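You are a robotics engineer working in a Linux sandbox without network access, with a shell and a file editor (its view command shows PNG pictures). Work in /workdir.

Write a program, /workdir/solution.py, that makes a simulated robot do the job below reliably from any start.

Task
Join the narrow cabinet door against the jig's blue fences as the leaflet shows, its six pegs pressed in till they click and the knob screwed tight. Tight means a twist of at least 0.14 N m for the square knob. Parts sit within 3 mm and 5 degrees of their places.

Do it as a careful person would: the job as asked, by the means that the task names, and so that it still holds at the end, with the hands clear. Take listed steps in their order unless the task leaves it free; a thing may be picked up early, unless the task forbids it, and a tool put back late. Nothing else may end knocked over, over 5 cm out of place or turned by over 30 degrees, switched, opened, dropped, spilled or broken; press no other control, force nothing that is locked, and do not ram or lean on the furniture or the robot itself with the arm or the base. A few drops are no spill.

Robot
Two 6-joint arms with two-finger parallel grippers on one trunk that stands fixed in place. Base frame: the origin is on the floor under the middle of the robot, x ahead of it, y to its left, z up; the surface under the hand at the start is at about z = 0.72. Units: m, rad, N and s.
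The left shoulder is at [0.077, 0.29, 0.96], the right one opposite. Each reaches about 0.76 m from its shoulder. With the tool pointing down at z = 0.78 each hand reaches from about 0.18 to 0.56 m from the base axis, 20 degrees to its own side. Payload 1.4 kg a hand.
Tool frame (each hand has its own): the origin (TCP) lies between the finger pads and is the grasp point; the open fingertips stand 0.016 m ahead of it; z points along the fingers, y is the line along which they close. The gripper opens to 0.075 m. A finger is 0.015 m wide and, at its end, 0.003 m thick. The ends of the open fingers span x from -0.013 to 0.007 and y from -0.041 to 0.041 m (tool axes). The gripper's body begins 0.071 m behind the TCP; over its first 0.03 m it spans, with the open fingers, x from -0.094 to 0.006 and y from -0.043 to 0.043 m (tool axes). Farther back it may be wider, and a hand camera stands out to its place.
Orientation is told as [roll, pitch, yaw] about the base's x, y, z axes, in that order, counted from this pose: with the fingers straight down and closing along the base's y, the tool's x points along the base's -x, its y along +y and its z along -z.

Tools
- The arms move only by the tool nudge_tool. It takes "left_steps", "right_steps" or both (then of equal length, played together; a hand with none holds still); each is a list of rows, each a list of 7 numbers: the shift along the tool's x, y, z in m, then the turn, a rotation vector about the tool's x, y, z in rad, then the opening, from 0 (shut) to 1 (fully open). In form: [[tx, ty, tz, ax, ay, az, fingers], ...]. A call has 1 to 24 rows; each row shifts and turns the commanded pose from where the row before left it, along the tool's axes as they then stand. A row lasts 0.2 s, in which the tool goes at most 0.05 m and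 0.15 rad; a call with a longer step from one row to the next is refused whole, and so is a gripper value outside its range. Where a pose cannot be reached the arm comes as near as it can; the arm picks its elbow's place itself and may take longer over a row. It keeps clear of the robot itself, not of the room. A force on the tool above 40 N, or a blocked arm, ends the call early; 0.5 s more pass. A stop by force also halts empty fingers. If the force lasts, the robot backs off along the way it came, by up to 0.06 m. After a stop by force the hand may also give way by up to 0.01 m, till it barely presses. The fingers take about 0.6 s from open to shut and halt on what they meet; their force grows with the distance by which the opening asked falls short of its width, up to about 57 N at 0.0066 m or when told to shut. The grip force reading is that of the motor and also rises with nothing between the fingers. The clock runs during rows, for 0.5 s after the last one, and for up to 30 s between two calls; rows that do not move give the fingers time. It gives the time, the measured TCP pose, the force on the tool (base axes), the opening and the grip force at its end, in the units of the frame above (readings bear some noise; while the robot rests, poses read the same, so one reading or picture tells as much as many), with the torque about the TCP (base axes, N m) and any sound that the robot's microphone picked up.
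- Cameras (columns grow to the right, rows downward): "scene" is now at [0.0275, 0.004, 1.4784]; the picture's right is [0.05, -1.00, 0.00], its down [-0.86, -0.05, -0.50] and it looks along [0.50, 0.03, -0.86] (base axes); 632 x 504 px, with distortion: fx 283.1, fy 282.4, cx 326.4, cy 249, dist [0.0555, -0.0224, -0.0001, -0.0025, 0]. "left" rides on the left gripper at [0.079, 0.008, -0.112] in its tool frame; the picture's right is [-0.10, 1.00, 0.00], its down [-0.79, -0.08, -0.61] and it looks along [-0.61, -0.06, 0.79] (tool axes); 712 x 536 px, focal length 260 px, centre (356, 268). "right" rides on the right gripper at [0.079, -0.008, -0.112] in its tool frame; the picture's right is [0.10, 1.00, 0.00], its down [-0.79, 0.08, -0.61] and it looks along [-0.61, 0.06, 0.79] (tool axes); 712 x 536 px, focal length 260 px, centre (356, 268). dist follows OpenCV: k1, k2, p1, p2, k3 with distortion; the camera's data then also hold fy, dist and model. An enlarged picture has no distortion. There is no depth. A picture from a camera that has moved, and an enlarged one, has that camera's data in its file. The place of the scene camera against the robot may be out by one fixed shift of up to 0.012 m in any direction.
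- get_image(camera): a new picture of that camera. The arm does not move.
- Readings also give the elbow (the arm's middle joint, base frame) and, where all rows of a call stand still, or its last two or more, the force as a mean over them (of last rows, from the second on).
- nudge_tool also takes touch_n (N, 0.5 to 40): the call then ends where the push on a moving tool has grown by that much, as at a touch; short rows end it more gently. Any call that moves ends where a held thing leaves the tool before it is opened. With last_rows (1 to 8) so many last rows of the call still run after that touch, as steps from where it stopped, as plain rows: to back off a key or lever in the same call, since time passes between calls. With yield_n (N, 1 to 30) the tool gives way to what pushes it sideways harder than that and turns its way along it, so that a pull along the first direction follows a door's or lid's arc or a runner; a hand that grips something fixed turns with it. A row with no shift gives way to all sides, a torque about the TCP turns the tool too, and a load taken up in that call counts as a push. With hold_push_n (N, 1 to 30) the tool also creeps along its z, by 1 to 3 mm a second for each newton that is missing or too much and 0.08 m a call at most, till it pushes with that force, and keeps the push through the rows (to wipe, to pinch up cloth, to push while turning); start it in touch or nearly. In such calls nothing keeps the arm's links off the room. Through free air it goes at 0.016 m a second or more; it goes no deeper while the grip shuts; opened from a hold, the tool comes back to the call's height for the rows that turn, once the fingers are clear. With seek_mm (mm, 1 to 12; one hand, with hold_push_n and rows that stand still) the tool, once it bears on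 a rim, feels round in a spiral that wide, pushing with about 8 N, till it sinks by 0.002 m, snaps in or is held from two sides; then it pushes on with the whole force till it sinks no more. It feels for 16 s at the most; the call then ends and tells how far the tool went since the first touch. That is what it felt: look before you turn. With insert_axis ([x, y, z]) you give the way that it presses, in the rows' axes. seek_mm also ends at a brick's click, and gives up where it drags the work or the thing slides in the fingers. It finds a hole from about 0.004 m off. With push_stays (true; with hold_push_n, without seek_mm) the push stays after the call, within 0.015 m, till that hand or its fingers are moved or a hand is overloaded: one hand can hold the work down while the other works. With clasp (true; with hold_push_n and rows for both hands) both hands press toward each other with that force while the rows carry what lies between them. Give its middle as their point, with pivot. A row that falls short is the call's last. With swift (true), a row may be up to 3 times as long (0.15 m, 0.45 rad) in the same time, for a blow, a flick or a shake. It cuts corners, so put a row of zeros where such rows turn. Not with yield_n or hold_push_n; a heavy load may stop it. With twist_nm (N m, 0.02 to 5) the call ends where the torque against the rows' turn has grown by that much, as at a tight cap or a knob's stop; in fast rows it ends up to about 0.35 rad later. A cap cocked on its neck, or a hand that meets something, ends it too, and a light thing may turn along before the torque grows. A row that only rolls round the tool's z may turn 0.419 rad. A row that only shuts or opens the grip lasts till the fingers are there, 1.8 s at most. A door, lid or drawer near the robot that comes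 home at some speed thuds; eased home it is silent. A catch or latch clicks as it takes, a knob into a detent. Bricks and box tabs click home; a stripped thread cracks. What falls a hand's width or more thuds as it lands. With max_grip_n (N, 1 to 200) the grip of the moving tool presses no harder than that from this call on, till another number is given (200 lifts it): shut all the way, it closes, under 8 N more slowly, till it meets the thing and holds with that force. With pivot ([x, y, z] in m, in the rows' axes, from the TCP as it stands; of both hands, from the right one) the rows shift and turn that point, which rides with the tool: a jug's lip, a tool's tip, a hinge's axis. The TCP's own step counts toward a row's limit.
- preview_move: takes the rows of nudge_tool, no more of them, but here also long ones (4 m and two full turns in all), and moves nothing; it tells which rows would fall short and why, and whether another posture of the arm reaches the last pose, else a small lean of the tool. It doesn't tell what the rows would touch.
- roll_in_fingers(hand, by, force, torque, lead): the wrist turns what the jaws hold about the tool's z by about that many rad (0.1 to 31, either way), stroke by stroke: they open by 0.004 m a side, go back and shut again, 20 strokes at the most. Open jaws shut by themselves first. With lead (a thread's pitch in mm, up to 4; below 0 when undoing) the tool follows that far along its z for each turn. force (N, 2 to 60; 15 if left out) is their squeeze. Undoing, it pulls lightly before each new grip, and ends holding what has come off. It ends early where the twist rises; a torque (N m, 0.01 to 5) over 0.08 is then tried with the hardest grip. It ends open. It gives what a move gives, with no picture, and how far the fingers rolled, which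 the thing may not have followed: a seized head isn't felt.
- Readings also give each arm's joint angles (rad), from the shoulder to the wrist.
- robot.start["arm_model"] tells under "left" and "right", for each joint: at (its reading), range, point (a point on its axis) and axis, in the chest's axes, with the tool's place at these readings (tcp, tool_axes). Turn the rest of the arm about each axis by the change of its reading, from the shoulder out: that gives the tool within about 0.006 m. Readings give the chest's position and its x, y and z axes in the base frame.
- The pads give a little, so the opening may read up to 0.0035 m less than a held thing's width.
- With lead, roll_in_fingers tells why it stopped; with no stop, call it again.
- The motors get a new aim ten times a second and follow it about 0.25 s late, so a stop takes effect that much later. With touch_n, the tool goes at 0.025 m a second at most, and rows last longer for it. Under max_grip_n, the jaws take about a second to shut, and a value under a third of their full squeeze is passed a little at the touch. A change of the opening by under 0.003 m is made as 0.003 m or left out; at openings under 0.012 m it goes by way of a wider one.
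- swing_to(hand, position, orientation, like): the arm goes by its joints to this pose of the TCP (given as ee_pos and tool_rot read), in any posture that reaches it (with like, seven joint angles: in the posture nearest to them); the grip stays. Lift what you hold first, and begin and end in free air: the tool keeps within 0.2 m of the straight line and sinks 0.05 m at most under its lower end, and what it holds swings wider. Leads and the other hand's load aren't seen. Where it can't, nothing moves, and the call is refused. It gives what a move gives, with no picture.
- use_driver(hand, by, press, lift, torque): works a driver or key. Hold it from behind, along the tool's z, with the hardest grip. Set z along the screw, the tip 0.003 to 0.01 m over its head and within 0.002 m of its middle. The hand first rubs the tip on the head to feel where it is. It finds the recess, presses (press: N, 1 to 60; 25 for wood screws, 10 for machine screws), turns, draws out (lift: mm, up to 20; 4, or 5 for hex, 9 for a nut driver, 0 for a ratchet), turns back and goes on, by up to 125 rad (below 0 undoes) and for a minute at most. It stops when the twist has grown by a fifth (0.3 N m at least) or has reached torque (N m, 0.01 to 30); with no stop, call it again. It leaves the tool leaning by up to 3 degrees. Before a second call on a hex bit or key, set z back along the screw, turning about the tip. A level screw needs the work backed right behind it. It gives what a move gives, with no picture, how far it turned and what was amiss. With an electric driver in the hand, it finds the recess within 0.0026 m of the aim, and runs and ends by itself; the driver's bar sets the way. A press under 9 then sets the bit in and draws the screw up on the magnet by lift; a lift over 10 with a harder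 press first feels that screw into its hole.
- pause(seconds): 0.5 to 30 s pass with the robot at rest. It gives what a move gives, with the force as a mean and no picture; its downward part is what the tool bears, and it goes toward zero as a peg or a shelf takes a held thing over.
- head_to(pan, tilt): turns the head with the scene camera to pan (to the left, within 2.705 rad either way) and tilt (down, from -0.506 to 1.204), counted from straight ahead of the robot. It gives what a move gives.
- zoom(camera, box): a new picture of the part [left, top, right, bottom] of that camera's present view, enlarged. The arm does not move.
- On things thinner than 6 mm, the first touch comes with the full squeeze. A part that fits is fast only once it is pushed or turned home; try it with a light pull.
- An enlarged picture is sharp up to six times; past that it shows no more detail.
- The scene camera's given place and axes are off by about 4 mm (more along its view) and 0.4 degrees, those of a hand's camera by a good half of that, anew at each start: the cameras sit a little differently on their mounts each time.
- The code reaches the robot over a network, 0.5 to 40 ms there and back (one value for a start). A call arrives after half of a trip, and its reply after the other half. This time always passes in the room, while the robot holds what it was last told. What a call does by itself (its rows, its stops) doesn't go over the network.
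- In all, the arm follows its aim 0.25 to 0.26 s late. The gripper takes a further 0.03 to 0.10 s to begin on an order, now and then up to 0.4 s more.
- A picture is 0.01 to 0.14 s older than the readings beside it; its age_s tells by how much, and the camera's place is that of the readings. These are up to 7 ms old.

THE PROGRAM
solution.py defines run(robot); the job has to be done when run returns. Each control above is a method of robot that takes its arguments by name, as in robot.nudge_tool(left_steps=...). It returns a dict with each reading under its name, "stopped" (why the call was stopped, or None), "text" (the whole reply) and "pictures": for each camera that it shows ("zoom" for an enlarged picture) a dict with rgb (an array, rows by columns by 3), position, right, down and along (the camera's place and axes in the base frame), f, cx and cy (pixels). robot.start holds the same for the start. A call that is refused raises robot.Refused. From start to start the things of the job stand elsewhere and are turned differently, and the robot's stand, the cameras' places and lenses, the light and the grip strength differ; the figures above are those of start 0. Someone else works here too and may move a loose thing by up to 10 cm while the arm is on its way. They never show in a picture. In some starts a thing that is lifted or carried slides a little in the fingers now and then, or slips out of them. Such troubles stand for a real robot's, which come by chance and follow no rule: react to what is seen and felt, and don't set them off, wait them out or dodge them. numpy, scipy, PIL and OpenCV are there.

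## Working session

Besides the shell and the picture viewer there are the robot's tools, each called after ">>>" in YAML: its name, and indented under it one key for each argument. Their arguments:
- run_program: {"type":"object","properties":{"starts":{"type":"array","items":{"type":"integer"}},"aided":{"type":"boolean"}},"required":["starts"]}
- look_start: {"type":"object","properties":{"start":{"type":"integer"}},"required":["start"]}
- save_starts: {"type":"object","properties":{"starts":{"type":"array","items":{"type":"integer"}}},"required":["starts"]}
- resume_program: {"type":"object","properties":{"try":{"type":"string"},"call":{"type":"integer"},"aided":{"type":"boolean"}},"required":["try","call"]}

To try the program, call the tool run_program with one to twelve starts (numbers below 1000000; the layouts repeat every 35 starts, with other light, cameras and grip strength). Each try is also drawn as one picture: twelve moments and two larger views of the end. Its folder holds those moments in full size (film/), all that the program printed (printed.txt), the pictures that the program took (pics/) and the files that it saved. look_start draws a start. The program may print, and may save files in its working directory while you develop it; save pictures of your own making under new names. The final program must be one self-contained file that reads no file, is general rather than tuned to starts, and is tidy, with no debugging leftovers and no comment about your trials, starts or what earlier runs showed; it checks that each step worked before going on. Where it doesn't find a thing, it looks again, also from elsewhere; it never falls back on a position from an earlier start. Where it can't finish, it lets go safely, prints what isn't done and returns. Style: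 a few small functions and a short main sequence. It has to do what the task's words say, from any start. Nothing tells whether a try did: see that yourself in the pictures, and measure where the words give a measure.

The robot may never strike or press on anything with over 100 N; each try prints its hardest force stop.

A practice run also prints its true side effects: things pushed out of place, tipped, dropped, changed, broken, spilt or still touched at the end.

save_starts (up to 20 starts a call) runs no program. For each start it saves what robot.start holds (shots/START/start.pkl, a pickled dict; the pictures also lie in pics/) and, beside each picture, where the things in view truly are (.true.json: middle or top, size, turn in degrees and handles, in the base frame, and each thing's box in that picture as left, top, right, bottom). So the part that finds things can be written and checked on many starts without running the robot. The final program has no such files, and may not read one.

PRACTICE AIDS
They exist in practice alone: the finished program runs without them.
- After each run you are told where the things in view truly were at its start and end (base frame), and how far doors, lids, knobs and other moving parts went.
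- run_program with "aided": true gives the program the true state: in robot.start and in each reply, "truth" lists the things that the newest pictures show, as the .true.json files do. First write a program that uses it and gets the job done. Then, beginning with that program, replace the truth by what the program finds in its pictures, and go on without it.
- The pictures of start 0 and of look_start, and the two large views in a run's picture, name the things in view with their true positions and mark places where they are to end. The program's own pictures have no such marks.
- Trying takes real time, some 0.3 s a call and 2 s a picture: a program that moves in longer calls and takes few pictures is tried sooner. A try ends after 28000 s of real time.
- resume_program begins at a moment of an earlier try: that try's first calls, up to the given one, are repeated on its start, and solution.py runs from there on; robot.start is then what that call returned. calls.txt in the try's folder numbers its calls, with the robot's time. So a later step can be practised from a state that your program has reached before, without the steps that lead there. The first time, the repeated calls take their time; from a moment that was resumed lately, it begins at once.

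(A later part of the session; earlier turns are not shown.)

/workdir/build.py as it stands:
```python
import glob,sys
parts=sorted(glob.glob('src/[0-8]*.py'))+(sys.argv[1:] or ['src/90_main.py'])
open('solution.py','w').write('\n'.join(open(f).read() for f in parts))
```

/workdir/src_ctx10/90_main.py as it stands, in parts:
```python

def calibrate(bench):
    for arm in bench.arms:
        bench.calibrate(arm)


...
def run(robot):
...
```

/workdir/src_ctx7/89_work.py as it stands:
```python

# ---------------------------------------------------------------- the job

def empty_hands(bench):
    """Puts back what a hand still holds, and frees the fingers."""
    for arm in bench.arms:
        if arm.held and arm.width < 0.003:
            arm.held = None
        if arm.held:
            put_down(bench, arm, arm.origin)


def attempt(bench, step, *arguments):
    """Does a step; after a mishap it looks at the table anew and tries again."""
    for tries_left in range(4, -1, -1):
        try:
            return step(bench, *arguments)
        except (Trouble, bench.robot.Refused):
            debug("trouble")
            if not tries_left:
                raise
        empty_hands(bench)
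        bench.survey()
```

```bash
cd /workdir && cat exp/util.py exp/e2.py exp/e3.py sim2.sh sm.sh lg.sh; cat sim.py
```

```text
import pickle,time,traceback,sys
np.set_printoptions(precision=2,suppress=True,linewidth=200)
def overlay(fit,k=0):
    pic=fit.pictures[k]; im=pic.rgb.copy(); u=fit.project(pic,fit.visible())[0]
    for w in u: cv2.circle(im,(int(w[0]*16),int(w[1]*16)),10,(255,0,0),-1,cv2.LINE_AA,4)
    return im
COUNT=[0]; LOG=[]; CALLS=[0]
def save(name,im):
    COUNT[0]+=1; cv2.imwrite(f'o{COUNT[0]:03d}_{name}.jpg',im[...,::-1]); return COUNT[0]
def mm(t): return np.r_[t[:3]*1000,t[3:]/DEG].round(1)
def log(*a):
    s=f'[{CALLS[0]}] '+' '.join(f'{x:.3f}' if isinstance(x,float) else str(x) for x in a)
    with open('log.txt','a') as f: f.write(s+'\n')
def debug(what,*a):
    if what=='look':
        fit,arm,focus=a; n=save('look',np.hstack([overlay(fit,k) for k in range(len(fit.pictures))])); P=fit.poses()
        log(f'o{n} look',arm.side,f'{fit.overall:.2f}','arm',mm(twist_to(fit.starts[0],P[0])),*([focus.kind,f'{fit.matches[0]:.2f}',mm(twist_to(fit.starts[1],P[1]))[[0,1,5]]] if focus else []))
    elif what=='inspect':
        fit,part=a; n=save('inspect',overlay(fit)); log(f'o{n} inspect',part.kind,f'{fit.matches[0]:.2f} {fit.overall:.2f}',mm(twist_to(fit.starts[0],fit.poses()[0]))[:3])
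    elif what=='press':
        arm,miss=a; log('  press',(miss*1000).round(1),'flex',((arm.bearing((0,0,0))-arm.pose[:3,3])*1000).round(1),arm.force,arm.reply.get('heard',''))
    elif what=='hold':
        fit,arm,thing=a; n=save('hold',overlay(fit)); log(f'o{n} hold',thing.kind,f'{fit.matches[0]:.2f} w{arm.width*1000:.1f}',mm(twist_to(fit.starts[1],fit.poses()[1])))
    elif what=='grasp':
        arm,thing,target=a; log('grasp',arm.side,thing.kind,thing.place.round(3),'tilt',round(np.arcsin(-target[2,0])/DEG),'miss',mm(twist_to(target,arm.pose)),arm.force)
    elif what=='put':
        arm,thing,goal=a; log('put',arm.side,thing.kind,goal[:3,3].round(3),'miss',mm(twist_to(goal,arm.pose@inverse(arm.hold))),arm.force)
    elif what=='peg':
        view,peg,seen=a; f=Fit([view.picture],view.camera,np.eye(4),FIXED,[(seen,FIXED)]); n=save('peg',overlay(f)); log(f'o{n} peg {seen.match:.2f}',mm(twist_to(peg.pose,seen.pose)))
    elif what=='shift':
        arm,by,before,step=a; log('  shift',(by*1000).round(1),'err',((arm.pose-before)[:3,3]*1000-by*1000).round(1),'dq',(step[:3]*1000).round(0),'q3 %.2f'%arm.q[2],arm.force)
    elif what=='trouble': log('TROUBLE',' < '.join(f.name for f in traceback.extract_tb(sys.exc_info()[2])[::-1]),repr(sys.exc_info()[1]))
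    elif what=='fallen': log('fallen',a[1][0][1].kind,[(round(float(s),2),round(float(t.match),2),round(np.arccos(min(1,t.pose[2,2]))/DEG)) for s,t in sorted(a[1],key=lambda o:-o[0])[:3]])
    elif what=='found':
        b,view=a; im=view.picture.rgb.copy()
        for t in b.loose:
            f=Fit([view.picture],view.camera,np.eye(4),FIXED,[(t,FIXED)])
            for w in f.project(view.picture,f.visible())[0]: cv2.circle(im,(int(w[0]*16),int(w[1]*16)),10,(255,0,0),-1,cv2.LINE_AA,4)
        n=save('found',im); log(f'o{n} found, missing',b.missing(),[(t.kind,round(float(t.match),2),round(np.arccos(min(1,t.pose[2,2]))/DEG)) for t in b.loose if t.kind!='peg' and (t.match<.86 or not lies_flat(t.pose))])
        th=lambda t:(t.kind,t.pose)
        pickle.dump(dict(png=cv2.imencode('.png',view.picture.rgb)[1],f=view.picture.f,centre=view.picture.centre,call=CALLS[0],camera=view.camera,jig=b.jig.pose,leaflet=b.leaflet.pose,loose=list(map(th,b.loose)),joined=list(map(th,b.joined)),lost=list(map(th,b.lost))),open(f'found{n:03d}.pkl','wb'))
    elif what=='pushed': log('pushed',mm(a[1]),a[0].force)
    else: log(what,*a)
REC=[]
_send=Arm.send
def _rec(self,commands,**o):
    q0,c0=self.q,self.command; r=_send(self,commands,**o)
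    REC.append(dict(call=CALLS[0],side=self.side,q0=q0,c0=c0,commands=np.array(commands),q=self.q,c=self.command,lead=self.lead,read=self.read,pose=self.pose,o=o,reply={k:v for k,v in self.reply.items() if k!='pictures'},by=sys._getframe(2).f_code.co_name))
    return r
Arm.send=_rec
def dump(): pickle.dump(REC,open('rec.pkl','wb'))
class Counted:
    def __init__(s,r): s.r=r; s.start=r.start; s.Refused=r.Refused
    def __getattr__(s,n):
        f=getattr(s.r,n)
        def g(**k):
            CALLS[0]+=1; r=f(**k)
            extra=[l for l in r['text'].split('\n') if l and not l.startswith(('left_','right_','left joints','right joints','time','chest','head','stops so'))] if n in('nudge_tool','roll_in_fingers','pause','swing_to') else []
            if extra: log('   >',' | '.join(extra)[:400])
            return r
        return g
def checkpoint(b,name):
    b.use(None)
    th=lambda t:(t.kind,t.pose)
    d=dict(start={k:v for k,v in b.robot.start.items() if k!='truth'},jig=b.jig.pose,leaflet=b.leaflet.pose,head=b.head,scene=b.robot.get_image(camera='scene')['pictures']['scene'],front=b.front,left=b.left,loose=list(map(th,b.loose)),joined=list(map(th,b.joined)),
      active=b.arms.index(b.active) if b.active else None,arms=[{k:getattr(a,k) for k in 'errors covariance q opening read command mount width force taut'.split()} for a in b.arms],calls=0)
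    d['calls']=CALLS[0]; pickle.dump(d,open(f'cp_{name}.pkl','wb')); log('CHECKPOINT',name)
def restore(robot,path):
    d=pickle.load(open(path,'rb')); r=Counted(robot); r.start=d['start']; CALLS[0]=d['calls']
    b=Bench.__new__(Bench); b.robot=r; b.arms=[Arm(r,'left'),Arm(r,'right')]
    for a,s in zip(b.arms,d['arms']): a.__dict__.update(s)
    b.jig,b.leaflet=Thing('jig',d['jig']),Thing('leaflet',d['leaflet']); b.scene=Picture(d['scene']); b.head,b.front,b.left=d['head'],d['front'],d['left']
    b.loose,b.joined=[Thing(*t) for t in d['loose']],[Thing(*t) for t in d['joined']]; b.active=None if d['active'] is None else b.arms[d['active']]
    b.lost=[]; b.focus=None; b.whim=0.0; b.play=DOOR_PLAY if len(b.joined)>=7 else FIXED; b.furnish(); return b
def bare_arms(robot,n):
    now=robot.start; r=Counted(robot); r.start=pickle.load(open(f'/workdir/shots/{n}/start.pkl','rb')); arms=[Arm(r,'left'),Arm(r,'right')]
    for a in arms: a.note(now); a.command=a.read; a.opening=a.width
    return arms

def stages(b,t0,last=14):
    while len(b.joined)<last:
        attempt(b,go_on); k=len(b.joined); log('DONE',k-1,round(time.time()-t0))
        if k in (7,13): checkpoint(b,str(k))
    if last==14: attempt(b,square_up)
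    b.use(None); log('FINAL',[(np.array(offset(b,p,s))*(1000,1000,1/DEG)).round(1).tolist() for p,s in zip(b.joined,SLOTS)])
    print('done')
def inject(chance,kinds,seed):
    """fake slips for practice"""
    rng=np.random.default_rng(seed); follow=Arm.follow
    def fake(self,path,pace,**o):
        if self.held and self.held.kind in kinds and sys._getframe(1).f_code.co_name=='travel' and len(path)>25 and rng.random()<chance:
            k=int(len(path)*rng.uniform(.15,.9)); follow(self,path[:k],pace,**o)
            log('INJECT',self.held.kind,(self.pose@inverse(self.hold))[:3,3].round(3))
            self.grip(self.width+.012); self.grip(0.0); self.swing(self.read); self.lose()
        return follow(self,path,pace,**o)
    Arm.follow=fake
def run(robot):
    t0=time.time(); b=None
    try:
        b=Bench(Counted(robot)); log('missing',b.missing(),'front',b.front,'left',b.left,'jig',b.jig.place)
        for arm in b.arms: b.calibrate(arm)
        stages(b,t0)
    except Exception as e:
        log(traceback.format_exc()); print('FAILED',repr(e))
    dump()
def run(robot):
    b=None
    try:
        b=Bench(Counted(robot)); log('missing',b.missing())
        def ease(p):
            g=grips_of(p); return np.inf if on_head(p) else np.min([strains(b,a,p,g,p.pose[None])[:,0]+[x.cost for x in g] for a in b.arms])
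        parts=[t for t in b.loose if t.kind not in('peg','holder')]; b.loose=[t for t in b.loose if t not in parts]
        pegs=sorted((t for t in b.loose if t.kind=='peg'),key=ease); log('hard',pegs[-1].place,ease(pegs[-1])); b.loose+=parts
        for t in pegs[:-1]: t.kind='other'
        for arm in b.arms: b.calibrate(arm)
        for k in range(3):
          try:
            if k: b.survey(); [setattr(t,'kind','other') for t in sorted((t for t in b.loose if t.kind=='peg'),key=ease)[:-1]]
            arm,goal=Route(b,'peg',[flat(*apply(b.jig.pose,(-.1,-.31,.04)),k*15*DEG) for k in range(24)]).fetch(); break
          except Trouble:
            debug('trouble')
            for t in b.loose: t.kind='peg' if t.kind=='other' else t.kind
        log('GOT',arm.side,arm.width); print('got it')
    except Exception as e:
        log(traceback.format_exc()); print('FAILED',repr(e))
    dump()
export OMP_NUM_THREADS=1 OPENBLAS_NUM_THREADS=1
(timeout 570 python sim.py $1 "list(${2:-range(35)})[::2]" > /tmp/a.txt 2>&1 &  timeout 570 python sim.py $1 "list(${2:-range(35)})[1::2]" > /tmp/b.txt 2>&1; wait); cat /tmp/a.txt /tmp/b.txt | grep -v '^ *[~^]*$' | sort -n -s | cut -c1-${W:-200}
#!/bin/bash
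# sm.sh NNN [starts] : events per start
r=$1; shift
for d in $(if [ $# -gt 0 ]; then for s in $@; do echo runs/${r}_start$s; done; else ls -dv runs/${r}_*; fi); do
 echo "== $(basename $d) $(grep -h missing $d/log.txt | head -1 | grep -o "missing \[[^]]*\]" | grep -v '\[\]')"
 grep -v "^ " $d/log.txt | grep "DONE\|TROUBLE\|left the tool\|thud\|FINAL\|crack\|passed its limit" | sed -E "s/^\[([0-9]+)\] DONE ([0-9]+).*/<\2>/; s/.*left the tool.*/SLIP/; s/.*heard: thud.*/thud/; s/^\[([0-9]+)\] TROUBLE ([a-z_]+) < ([a-z_]+).* [A-Za-z]+\((.*)\)/\1:\2<\3 \4/; s/.*passed its limit at ([0-9]+) N.*/FORCE\1/" | tr '\n' ' ' | sed -E 's/(<[0-9]+> )+(<[0-9]+>)/\2/g' | cut -c1-${W:-700}; echo
done
#!/bin/bash
# lg.sh RUN [from-call] [to-call] : compact log
awk -v a=${2:-0} -v b=${3:-99999} '{n=substr($1,2)+0} /^\[/{on=(n>=a&&n<=b)} on' runs/$1/log.txt | grep -v '^ *[~^]*$' | sed -E 's/ +/ /g; s/\[ /[/g; s/ \]/]/g' | cut -c1-${W:-150}
"""offline planning harness: perfect arms, no pictures"""
exec(open('dev.py').read())
import traceback
VERB='-v' in sys.argv
class Refused(Exception): pass
class Fake:
    Refused=Refused
    def __init__(s,start):
        s.start=start; s.L={h:Linkage(start,h) for h in ('left','right')}; s.calls=0
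        for l in s.L.values(): l.errors=l.errors*0
        s.cmd={h:read_pose(start,h) for h in s.L}; s.q={h:l.zero for h,l in s.L.items()}; s.w={h:.075 for h in s.L}; s.rows=0
    def reply(s):
        r={'stopped':None,'text':''}
        for h,l in s.L.items():
            T=l.chain(s.q[h])[0]; r[h+'_ee_pos']=T[:3,3]; r[h+'_tool_rot']=Rotation.from_matrix(T[:3,:3]@FINGERS_DOWN).as_euler('xyz'); r[h+'_width']=s.w[h]; r[h+'_ft_force']=[0,0,0]; r[h+'_joint angles']=np.insert(s.q[h],2,0); r[h+'_moment']=[0,0,0]
        return r
    def nudge_tool(s,**k):
        s.calls+=1
        for h in s.L:
            for row in k.get(h+'_steps',[]):
                assert norm(row[:3])<=.05 and norm(row[3:6])<=.15 and 0<=row[6]<=1,row
                s.cmd[h]=s.cmd[h]@pose(row[:3],turn(row[3:6])); s.rows+=1
                held=s.arms[h=='right'].held
                s.w[h]=max(row[6]*.075,{'peg':.014,'knob':.03,'stile':.042,'panel':.058}.get(held.kind,.04) if held else 0)
            if h+'_steps' in k: s.q[h]=s.L[h].solve(s.cmd[h],s.q[h],40)[0]
        return s.reply()
    def swing_to(s,hand,position,orientation,**k):
        s.calls+=1; s.cmd[hand]=pose(position,Rotation.from_euler('xyz',orientation).as_matrix()@FINGERS_DOWN); s.q[hand]=s.L[hand].solve(s.cmd[hand])[0]; return s.reply()
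FRICTION_LAG=FRICTION_LAG*0; USUAL_ERRORS=USUAL_ERRORS*0
Bench.look=lambda *a,**k:1.0
Bench.inspect=lambda s,*a:s.use(None)
Bench.survey=lambda s,**k:s.use(None)
Arm.find_mount=lambda s:True
check_hold=lambda arm:None
def find_peg_again(b,a,p):
    if .1<abs(p.pose[2,2])<.93 and p.place[2]<BOARD+.01: p.pose=flat(*p.place,np.arctan2(-p.pose[1,2],-p.pose[0,2]))@on_side(0)
    if abs(p.pose[2,2])<.5 and p.place[2]<BOARD+.01: p.pose[2,3]=TABLE+.007
def _creep(s,spot,point=(0,0,0),*a,**k): s.move(shifted(s.pose,spot-apply(s.pose,point))); return False
Arm.creep=_creep
def peg_height(bench,arm,peg,stile,mouth):
    h=0. if STATE['home'] else .004; peg.pose=pose(apply(stile.pose,mouth)+(0.005+h)*UP); return h
STATE={}
def press(arm,stile,mouth,force):
    STATE['home']=force>20; arm.held.pose=arm.pose@inverse(arm.hold); let_go(arm); return force>20
def stroke(bench,knob,rail,firm):
    arm,grip,steps=best_stroke(bench,knob); NOTE.append(f'{arm.side[0]}x{steps}'); hover(bench,arm,knob,grip); return True
knob_height=lambda *a:0.
NOTE=[]
def debug(what,*a):
    if what=='grasp': NOTE.append(f"{a[0].side[0].upper()}{round(np.arcsin(-a[2][2,0])/DEG)}")
    if what=='depth': NOTE.append(f'>{a[1]}')
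    if what=='drawn':
        NOTE.append(f'DRAG{a[4]}' if a[2] else f'PUSH{a[4]}'); t=STATE['b'].focus
        if t.kind!='peg': t.pose=shifted(t.pose,a[3]*.0003)
        elif not a[2]: t.pose=flat(*t.place,np.arctan2(a[3][1],a[3][0]))@on_side(.002)
    if what=='put' and a[1].kind=='peg' and abs(a[2][2,2])>.1: NOTE.append(f'LEAN{round(np.arccos(a[2][2,2])/DEG)}')
    if what=='beside': NOTE.append(f'{a[0][0]}{a[1]}')
    if what=='trouble': NOTE.append('TROUBLE('+'<'.join(f.name for f in traceback.extract_tb(sys.exc_info()[2])[:1:-1])+': '+str(sys.exc_info()[1])+')')
    if what=='plan' and VERB: print('   ',*a)
def make(n):
    start=pickle.load(open(f'shots/{n}/start.pkl','rb')); r=Fake(start)
    L=pickle.load(open('layouts.pkl','rb'))[n]
    b=Bench.__new__(Bench); b.robot=r; r.arms=b.arms=[Arm(r,'left'),Arm(r,'right')]; b.joined=[]; b.lost=[]; b.active=None; b.whim=0.; b.play=FIXED
    for a in b.arms: a.swing(a.parking)
    b.jig=Thing('jig',L['jig']); b.leaflet=Thing('leaflet',L['leaflet']); b.loose=[Thing(*t) for t in L['loose']]
    STATE['b']=b; b.front=min(apply(t.pose,t.shape.skin)[:,0].min() for t in b.things); b.left=L['left']; b.furnish(); return b
def trial(n,parts):
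    b=make(n); t0=time.time(); NOTE.clear()
    try:
        if 'f' in parts:
            for a in b.arms: b.calibrate(a)
        for slot in SLOTS:
            if 'f' in parts: NOTE.append('|'); attempt(b,go_on)
            else:
                p=next(t for t in b.loose if t.kind==slot.kind); b.loose.remove(p); b.joined.append(p); p.pose=home_of(b,slot)
        for hole in HOLES if 'p' in parts else ():
            if any(t.kind=='peg' for t in b.loose): NOTE.append('|'); attempt(b,go_on)
        if 'k' in parts: NOTE.append('|'); attempt(b,screw_knob)
        res='ok'
    except Trouble as e: res='FAIL '+str(e)
    seen=[]
    for x in NOTE:
        if not (x.startswith('TROUBLE') and x in seen): seen.append(x)
    print(n,res,f'{time.time()-t0:.0f}s',' '.join(seen),flush=True)
if __name__=='__main__':
    for n in eval(sys.argv[2]): trial(n,sys.argv[1])
```

```bash
cd /workdir && W=170 ./sim2.sh p
```

```text
0 ok 26s | R40 >40 | R30 >30 | R50 >50 L30 | R20 L-28 >62 L20 | R40 L-28 >62 L30 | R40 L50 >-40 L20
1 ok 26s | R30 >30 | R30 >30 | L54 >-36 L20 | R-28 >62 L20 | R20 L50 >-40 L20 | R20 L50 >-40 L20
2 ok 30s | R20 >20 | R20 >20 | R30 >30 | R40 L50 >-40 L20 | R40 L50 >-40 L20 | R40 L50 >-40 L20
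3 ok 44s | R20 >20 | R50 >-40 R20 | R30 L-33 >57 L20 | R30 L50 >-40 L20 | R40 L50 >-40 L20 | DRAG0 R10 R-28 >62 L20
4 ok 42s | R54 >-36 R30 | L20 R50 >-40 R20 | R20 L-33 >57 L20 | R30 L50 >-40 L20 | R40 L50 >-40 L20 | R40 L50 >-40 L20
5 ok 29s | R20 >20 | R20 >20 | R50 >-40 L20 | R20 L50 >-40 L20 | R10 L50 >-40 L20 | R30 L50 >-40 L20
6 ok 42s | R50 >-40 R30 | R20 L-28 >62 R20 | R30 L-33 >57 L30 | R30 L50 >-40 L20 | R20 L-28 >62 L20 | DRAG0 L54 >-36 L20
7 ok 29s | R50 >-40 R20 | R-28 >62 R20 | R50 >-40 R20 | R30 R50 >-40 R20 | R40 L-28 >62 L20 | R0 R-28 >62 L20
8 ok 28s | R30 >30 | R20 >20 | R20 L-33 >57 L20 | R50 >-40 L20 | R30 L-28 >62 L20 | R45 L50 >-40 L20
9 ok 30s | R20 >20 | R50 >-40 R20 | R-33 >57 R30 | R20 L-28 >62 R20 | R30 L-28 >62 L20 | R54 L50 >-40 L20
10 ok 30s | R20 >20 | R-28 >62 R20 | L54 >-36 L20 | R30 L50 >-40 L20 | R50 L50 >-40 L20 | DRAG52 R54 L50 >-40 L20
11 ok 45s | R20 >20 | R20 >20 | R0 R-33 >57 L20 | R-20 L54 >-36 L20 | R20 L50 >-40 L20 | PUSH0 R-10 L50 >-40 L20
12 ok 39s | R20 >20 | R50 >-40 R20 | R10 R-33 >57 L20 | R30 L50 >-40 L20 | R40 L50 >-40 L20 | R40 L50 >-40 L20
13 ok 29s | R40 >40 | R45 >45 R20 | L50 >-40 L40 | R20 L-28 >62 L30 | R30 L-28 >62 L30 | PUSH30 R30 L50 >-40 L20
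14 ok 48s | R50 >-40 L20 | R20 R50 >-40 L20 | R20 L54 >-36 L20 | R30 L50 >-40 L20 | R20 L50 >-40 L20 | R10 L50 >-40 L20
15 ok 31s | R40 >40 | R50 >-40 R20 | L54 >-36 L30 | R20 L-28 >62 L20 | R40 L-28 >62 L20 | DRAG30 R30 L50 >-40 L20
16 ok 28s | R20 >20 | R20 >20 | R40 >40 | R-28 >62 L20 | R20 L50 >-40 L20 | R30 LEAN118 L50 >-40 L20
17 ok 24s | R20 >20 | R50 >-40 R20 | R-33 >57 L20 | R-33 >57 L20 | R10 L50 >-40 L20 | R30 L50 >-40 L20
18 ok 27s | R-28 >62 R40 | R50 >-40 R20 | R-28 >62 L30 | R30 L-28 >62 L20 | R45 L-28 >62 L20 | DRAG60 DRAG52 DRAG52 DRAG52 R45 L-28 >62 L20
19 ok 24s | R20 >20 | R20 >20 | R-28 >62 L20 | R50 >-40 L20 | R40 L50 >-40 L20 | R40 L-28 >62 L20
20 ok 18s | R40 >40 | R30 >30 | R-28 >62 L30 | R50 >-40 L20 | R40 L-28 >62 L20 | R45 L-28 >62 L20
21 ok 43s | R30 >30 | R20 R50 >-40 R20 | R20 L-33 >57 L20 | R20 L50 >-40 L20 | R30 L50 >-40 L20 | R20 R-28 >62 L20
22 ok 25s | R30 >30 | R50 >-40 R20 | R20 L-33 >57 L40 | R50 >-40 L30 | R20 L-28 >62 L30 | R45 L-28 >62 L20
23 ok 35s | R50 >-40 R20 | R-28 >62 R20 | R20 L-33 >57 L20 | R40 L50 >-40 L20 | R30 L-28 >62 L20 | R45 L50 >-40 L20
24 ok 32s | R-28 >62 R40 | R50 >-40 R20 | R20 L-33 >57 L30 | R50 >-40 L20 | R20 L-28 >62 L20 | R10 L50 >-40 L20
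25 ok 30s | R40 >40 | R30 >30 | R30 L-33 >57 L30 | R20 L-28 >62 L20 | R45 L-28 >62 L20 | R54 L50 >-40 L20
26 ok 41s | R30 >30 | R50 >-40 R20 | R20 L-33 >57 L40 | R20 L-28 >62 L30 | R40 L-28 >62 L30 | DRAG0 R30 L50 >-40 L20
27 ok 33s | R20 >20 | R20 >20 | R-28 >62 R20 | R20 L50 >-40 R20 | R20 L50 >-40 L20 | R20 L50 >-40 L20
28 ok 35s | R50 >-40 R20 | R-28 >62 R20 | R30 L-33 >57 R30 | R30 R50 >-40 R20 | R40 L-28 >62 L20 | R30 L50 >-40 L20
29 ok 30s | R20 >20 | R20 >20 | R-33 >57 L20 | R30 L50 >-40 L20 | R20 L50 >-40 L20 | R45 L50 >-40 L20
30 ok 30s | R20 >20 | R20 >20 | R20 L-33 >57 L20 | R50 >-40 L20 | R10 L50 >-40 L20 | R50 L50 >-40 L20
31 ok 42s | R-28 >62 R20 | R30 R50 >-40 R20 | R10 R-33 >57 L20 | R20 L50 >-40 L20 | R20 L50 >-40 L20 | R30 L50 >-40 L20
32 ok 29s | R20 >20 | R20 >20 | R54 >-36 L20 | R20 L50 >-40 L20 | R20 L-28 >62 L20 | R20 R-28 >62 L20
33 ok 27s | R30 >30 | R-28 >62 R20 | R20 L-33 >57 L40 | R40 L-28 >62 L20 | R45 L-28 >62 L30 | R45 L50 >-40 L20
```

```bash
cd /workdir && sed -i 's/        for arm in b.arms: b.calibrate(arm)/        attempt(b,calibrate)/' exp/e2.py && cat build.py && grep -n "def calibrate" src/*.py && python - <<'E'
exec(open('ed.py').read())
s=open('src/90_main.py').read()
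i=s.index('def calibrate(bench)'); j=s.index('def run(robot)')
open('src/89_work.py','a').write('\n\n'+s[i:j].rstrip()+'\n') if 'def calibrate' not in open('src/89_work.py').read() else None
E
cat src/90_main.py; tail -20 src/89_work.py
```

```text
import glob,sys
parts=sorted(glob.glob('src/[0-8]*.py'))+(sys.argv[1:] or ['src/90_main.py'])
open('solution.py','w').write('\n'.join(open(f).read() for f in parts))
src/50_bench.py:270:    def calibrate(self, arm):
src/90_main.py:3:def calibrate(bench):


def calibrate(bench):
    for arm in bench.arms:
        bench.calibrate(arm)


def withdraw(bench):
    """Leaves both hands empty and away from the table."""
    for step in (empty_hands, lambda _: bench.use(None)):
        with contextlib.suppress(Trouble, bench.robot.Refused):
            step(bench)


def run(robot):
    try:
        bench = Bench(robot)
    except (Trouble, robot.Refused) as trouble:
        print(f"Nothing is done: {trouble}.")
        return
    try:
        attempt(bench, calibrate)
        while len(bench.joined) < len(STEPS):
            attempt(bench, go_on)
        attempt(bench, square_up)
    except Trouble as trouble:
        print(f"Stopped, because {trouble}. Not done:", ", ".join(STEPS[len(bench.joined):]) or "the last check against the fences")
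    withdraw(bench)
                empty_hands(bench)
                bench.survey(by_head=count % 3 > 0)
            bench.whim = 2.0 * np.clip(count - 1, 0, 6)
            return step(bench)
        except (Trouble, bench.robot.Refused, ValueError, IndexError) as trouble:
            debug("trouble")
            reason = trouble
    raise Trouble(reason)


def calibrate(bench):
    for arm in bench.arms:
        bench.calibrate(arm)


def withdraw(bench):
    """Leaves both hands empty and away from the table."""
    for step in (empty_hands, lambda _: bench.use(None)):
        with contextlib.suppress(Trouble, bench.robot.Refused):
            step(bench)
```

```bash
cd /workdir && python - <<'E'
s=open('src/90_main.py').read()
open('src/90_main.py','w').write('\n'+s[s.index('def run(robot)'):])
E
cat src/90_main.py | head -5; python build.py exp/util.py exp/e2.py && python -c "import ast;ast.parse(open('solution.py').read())" && cp -r src src_ctx11
```

```text
def run(robot):
    try:
        bench = Bench(robot)
    except (Trouble, robot.Refused) as trouble:
```

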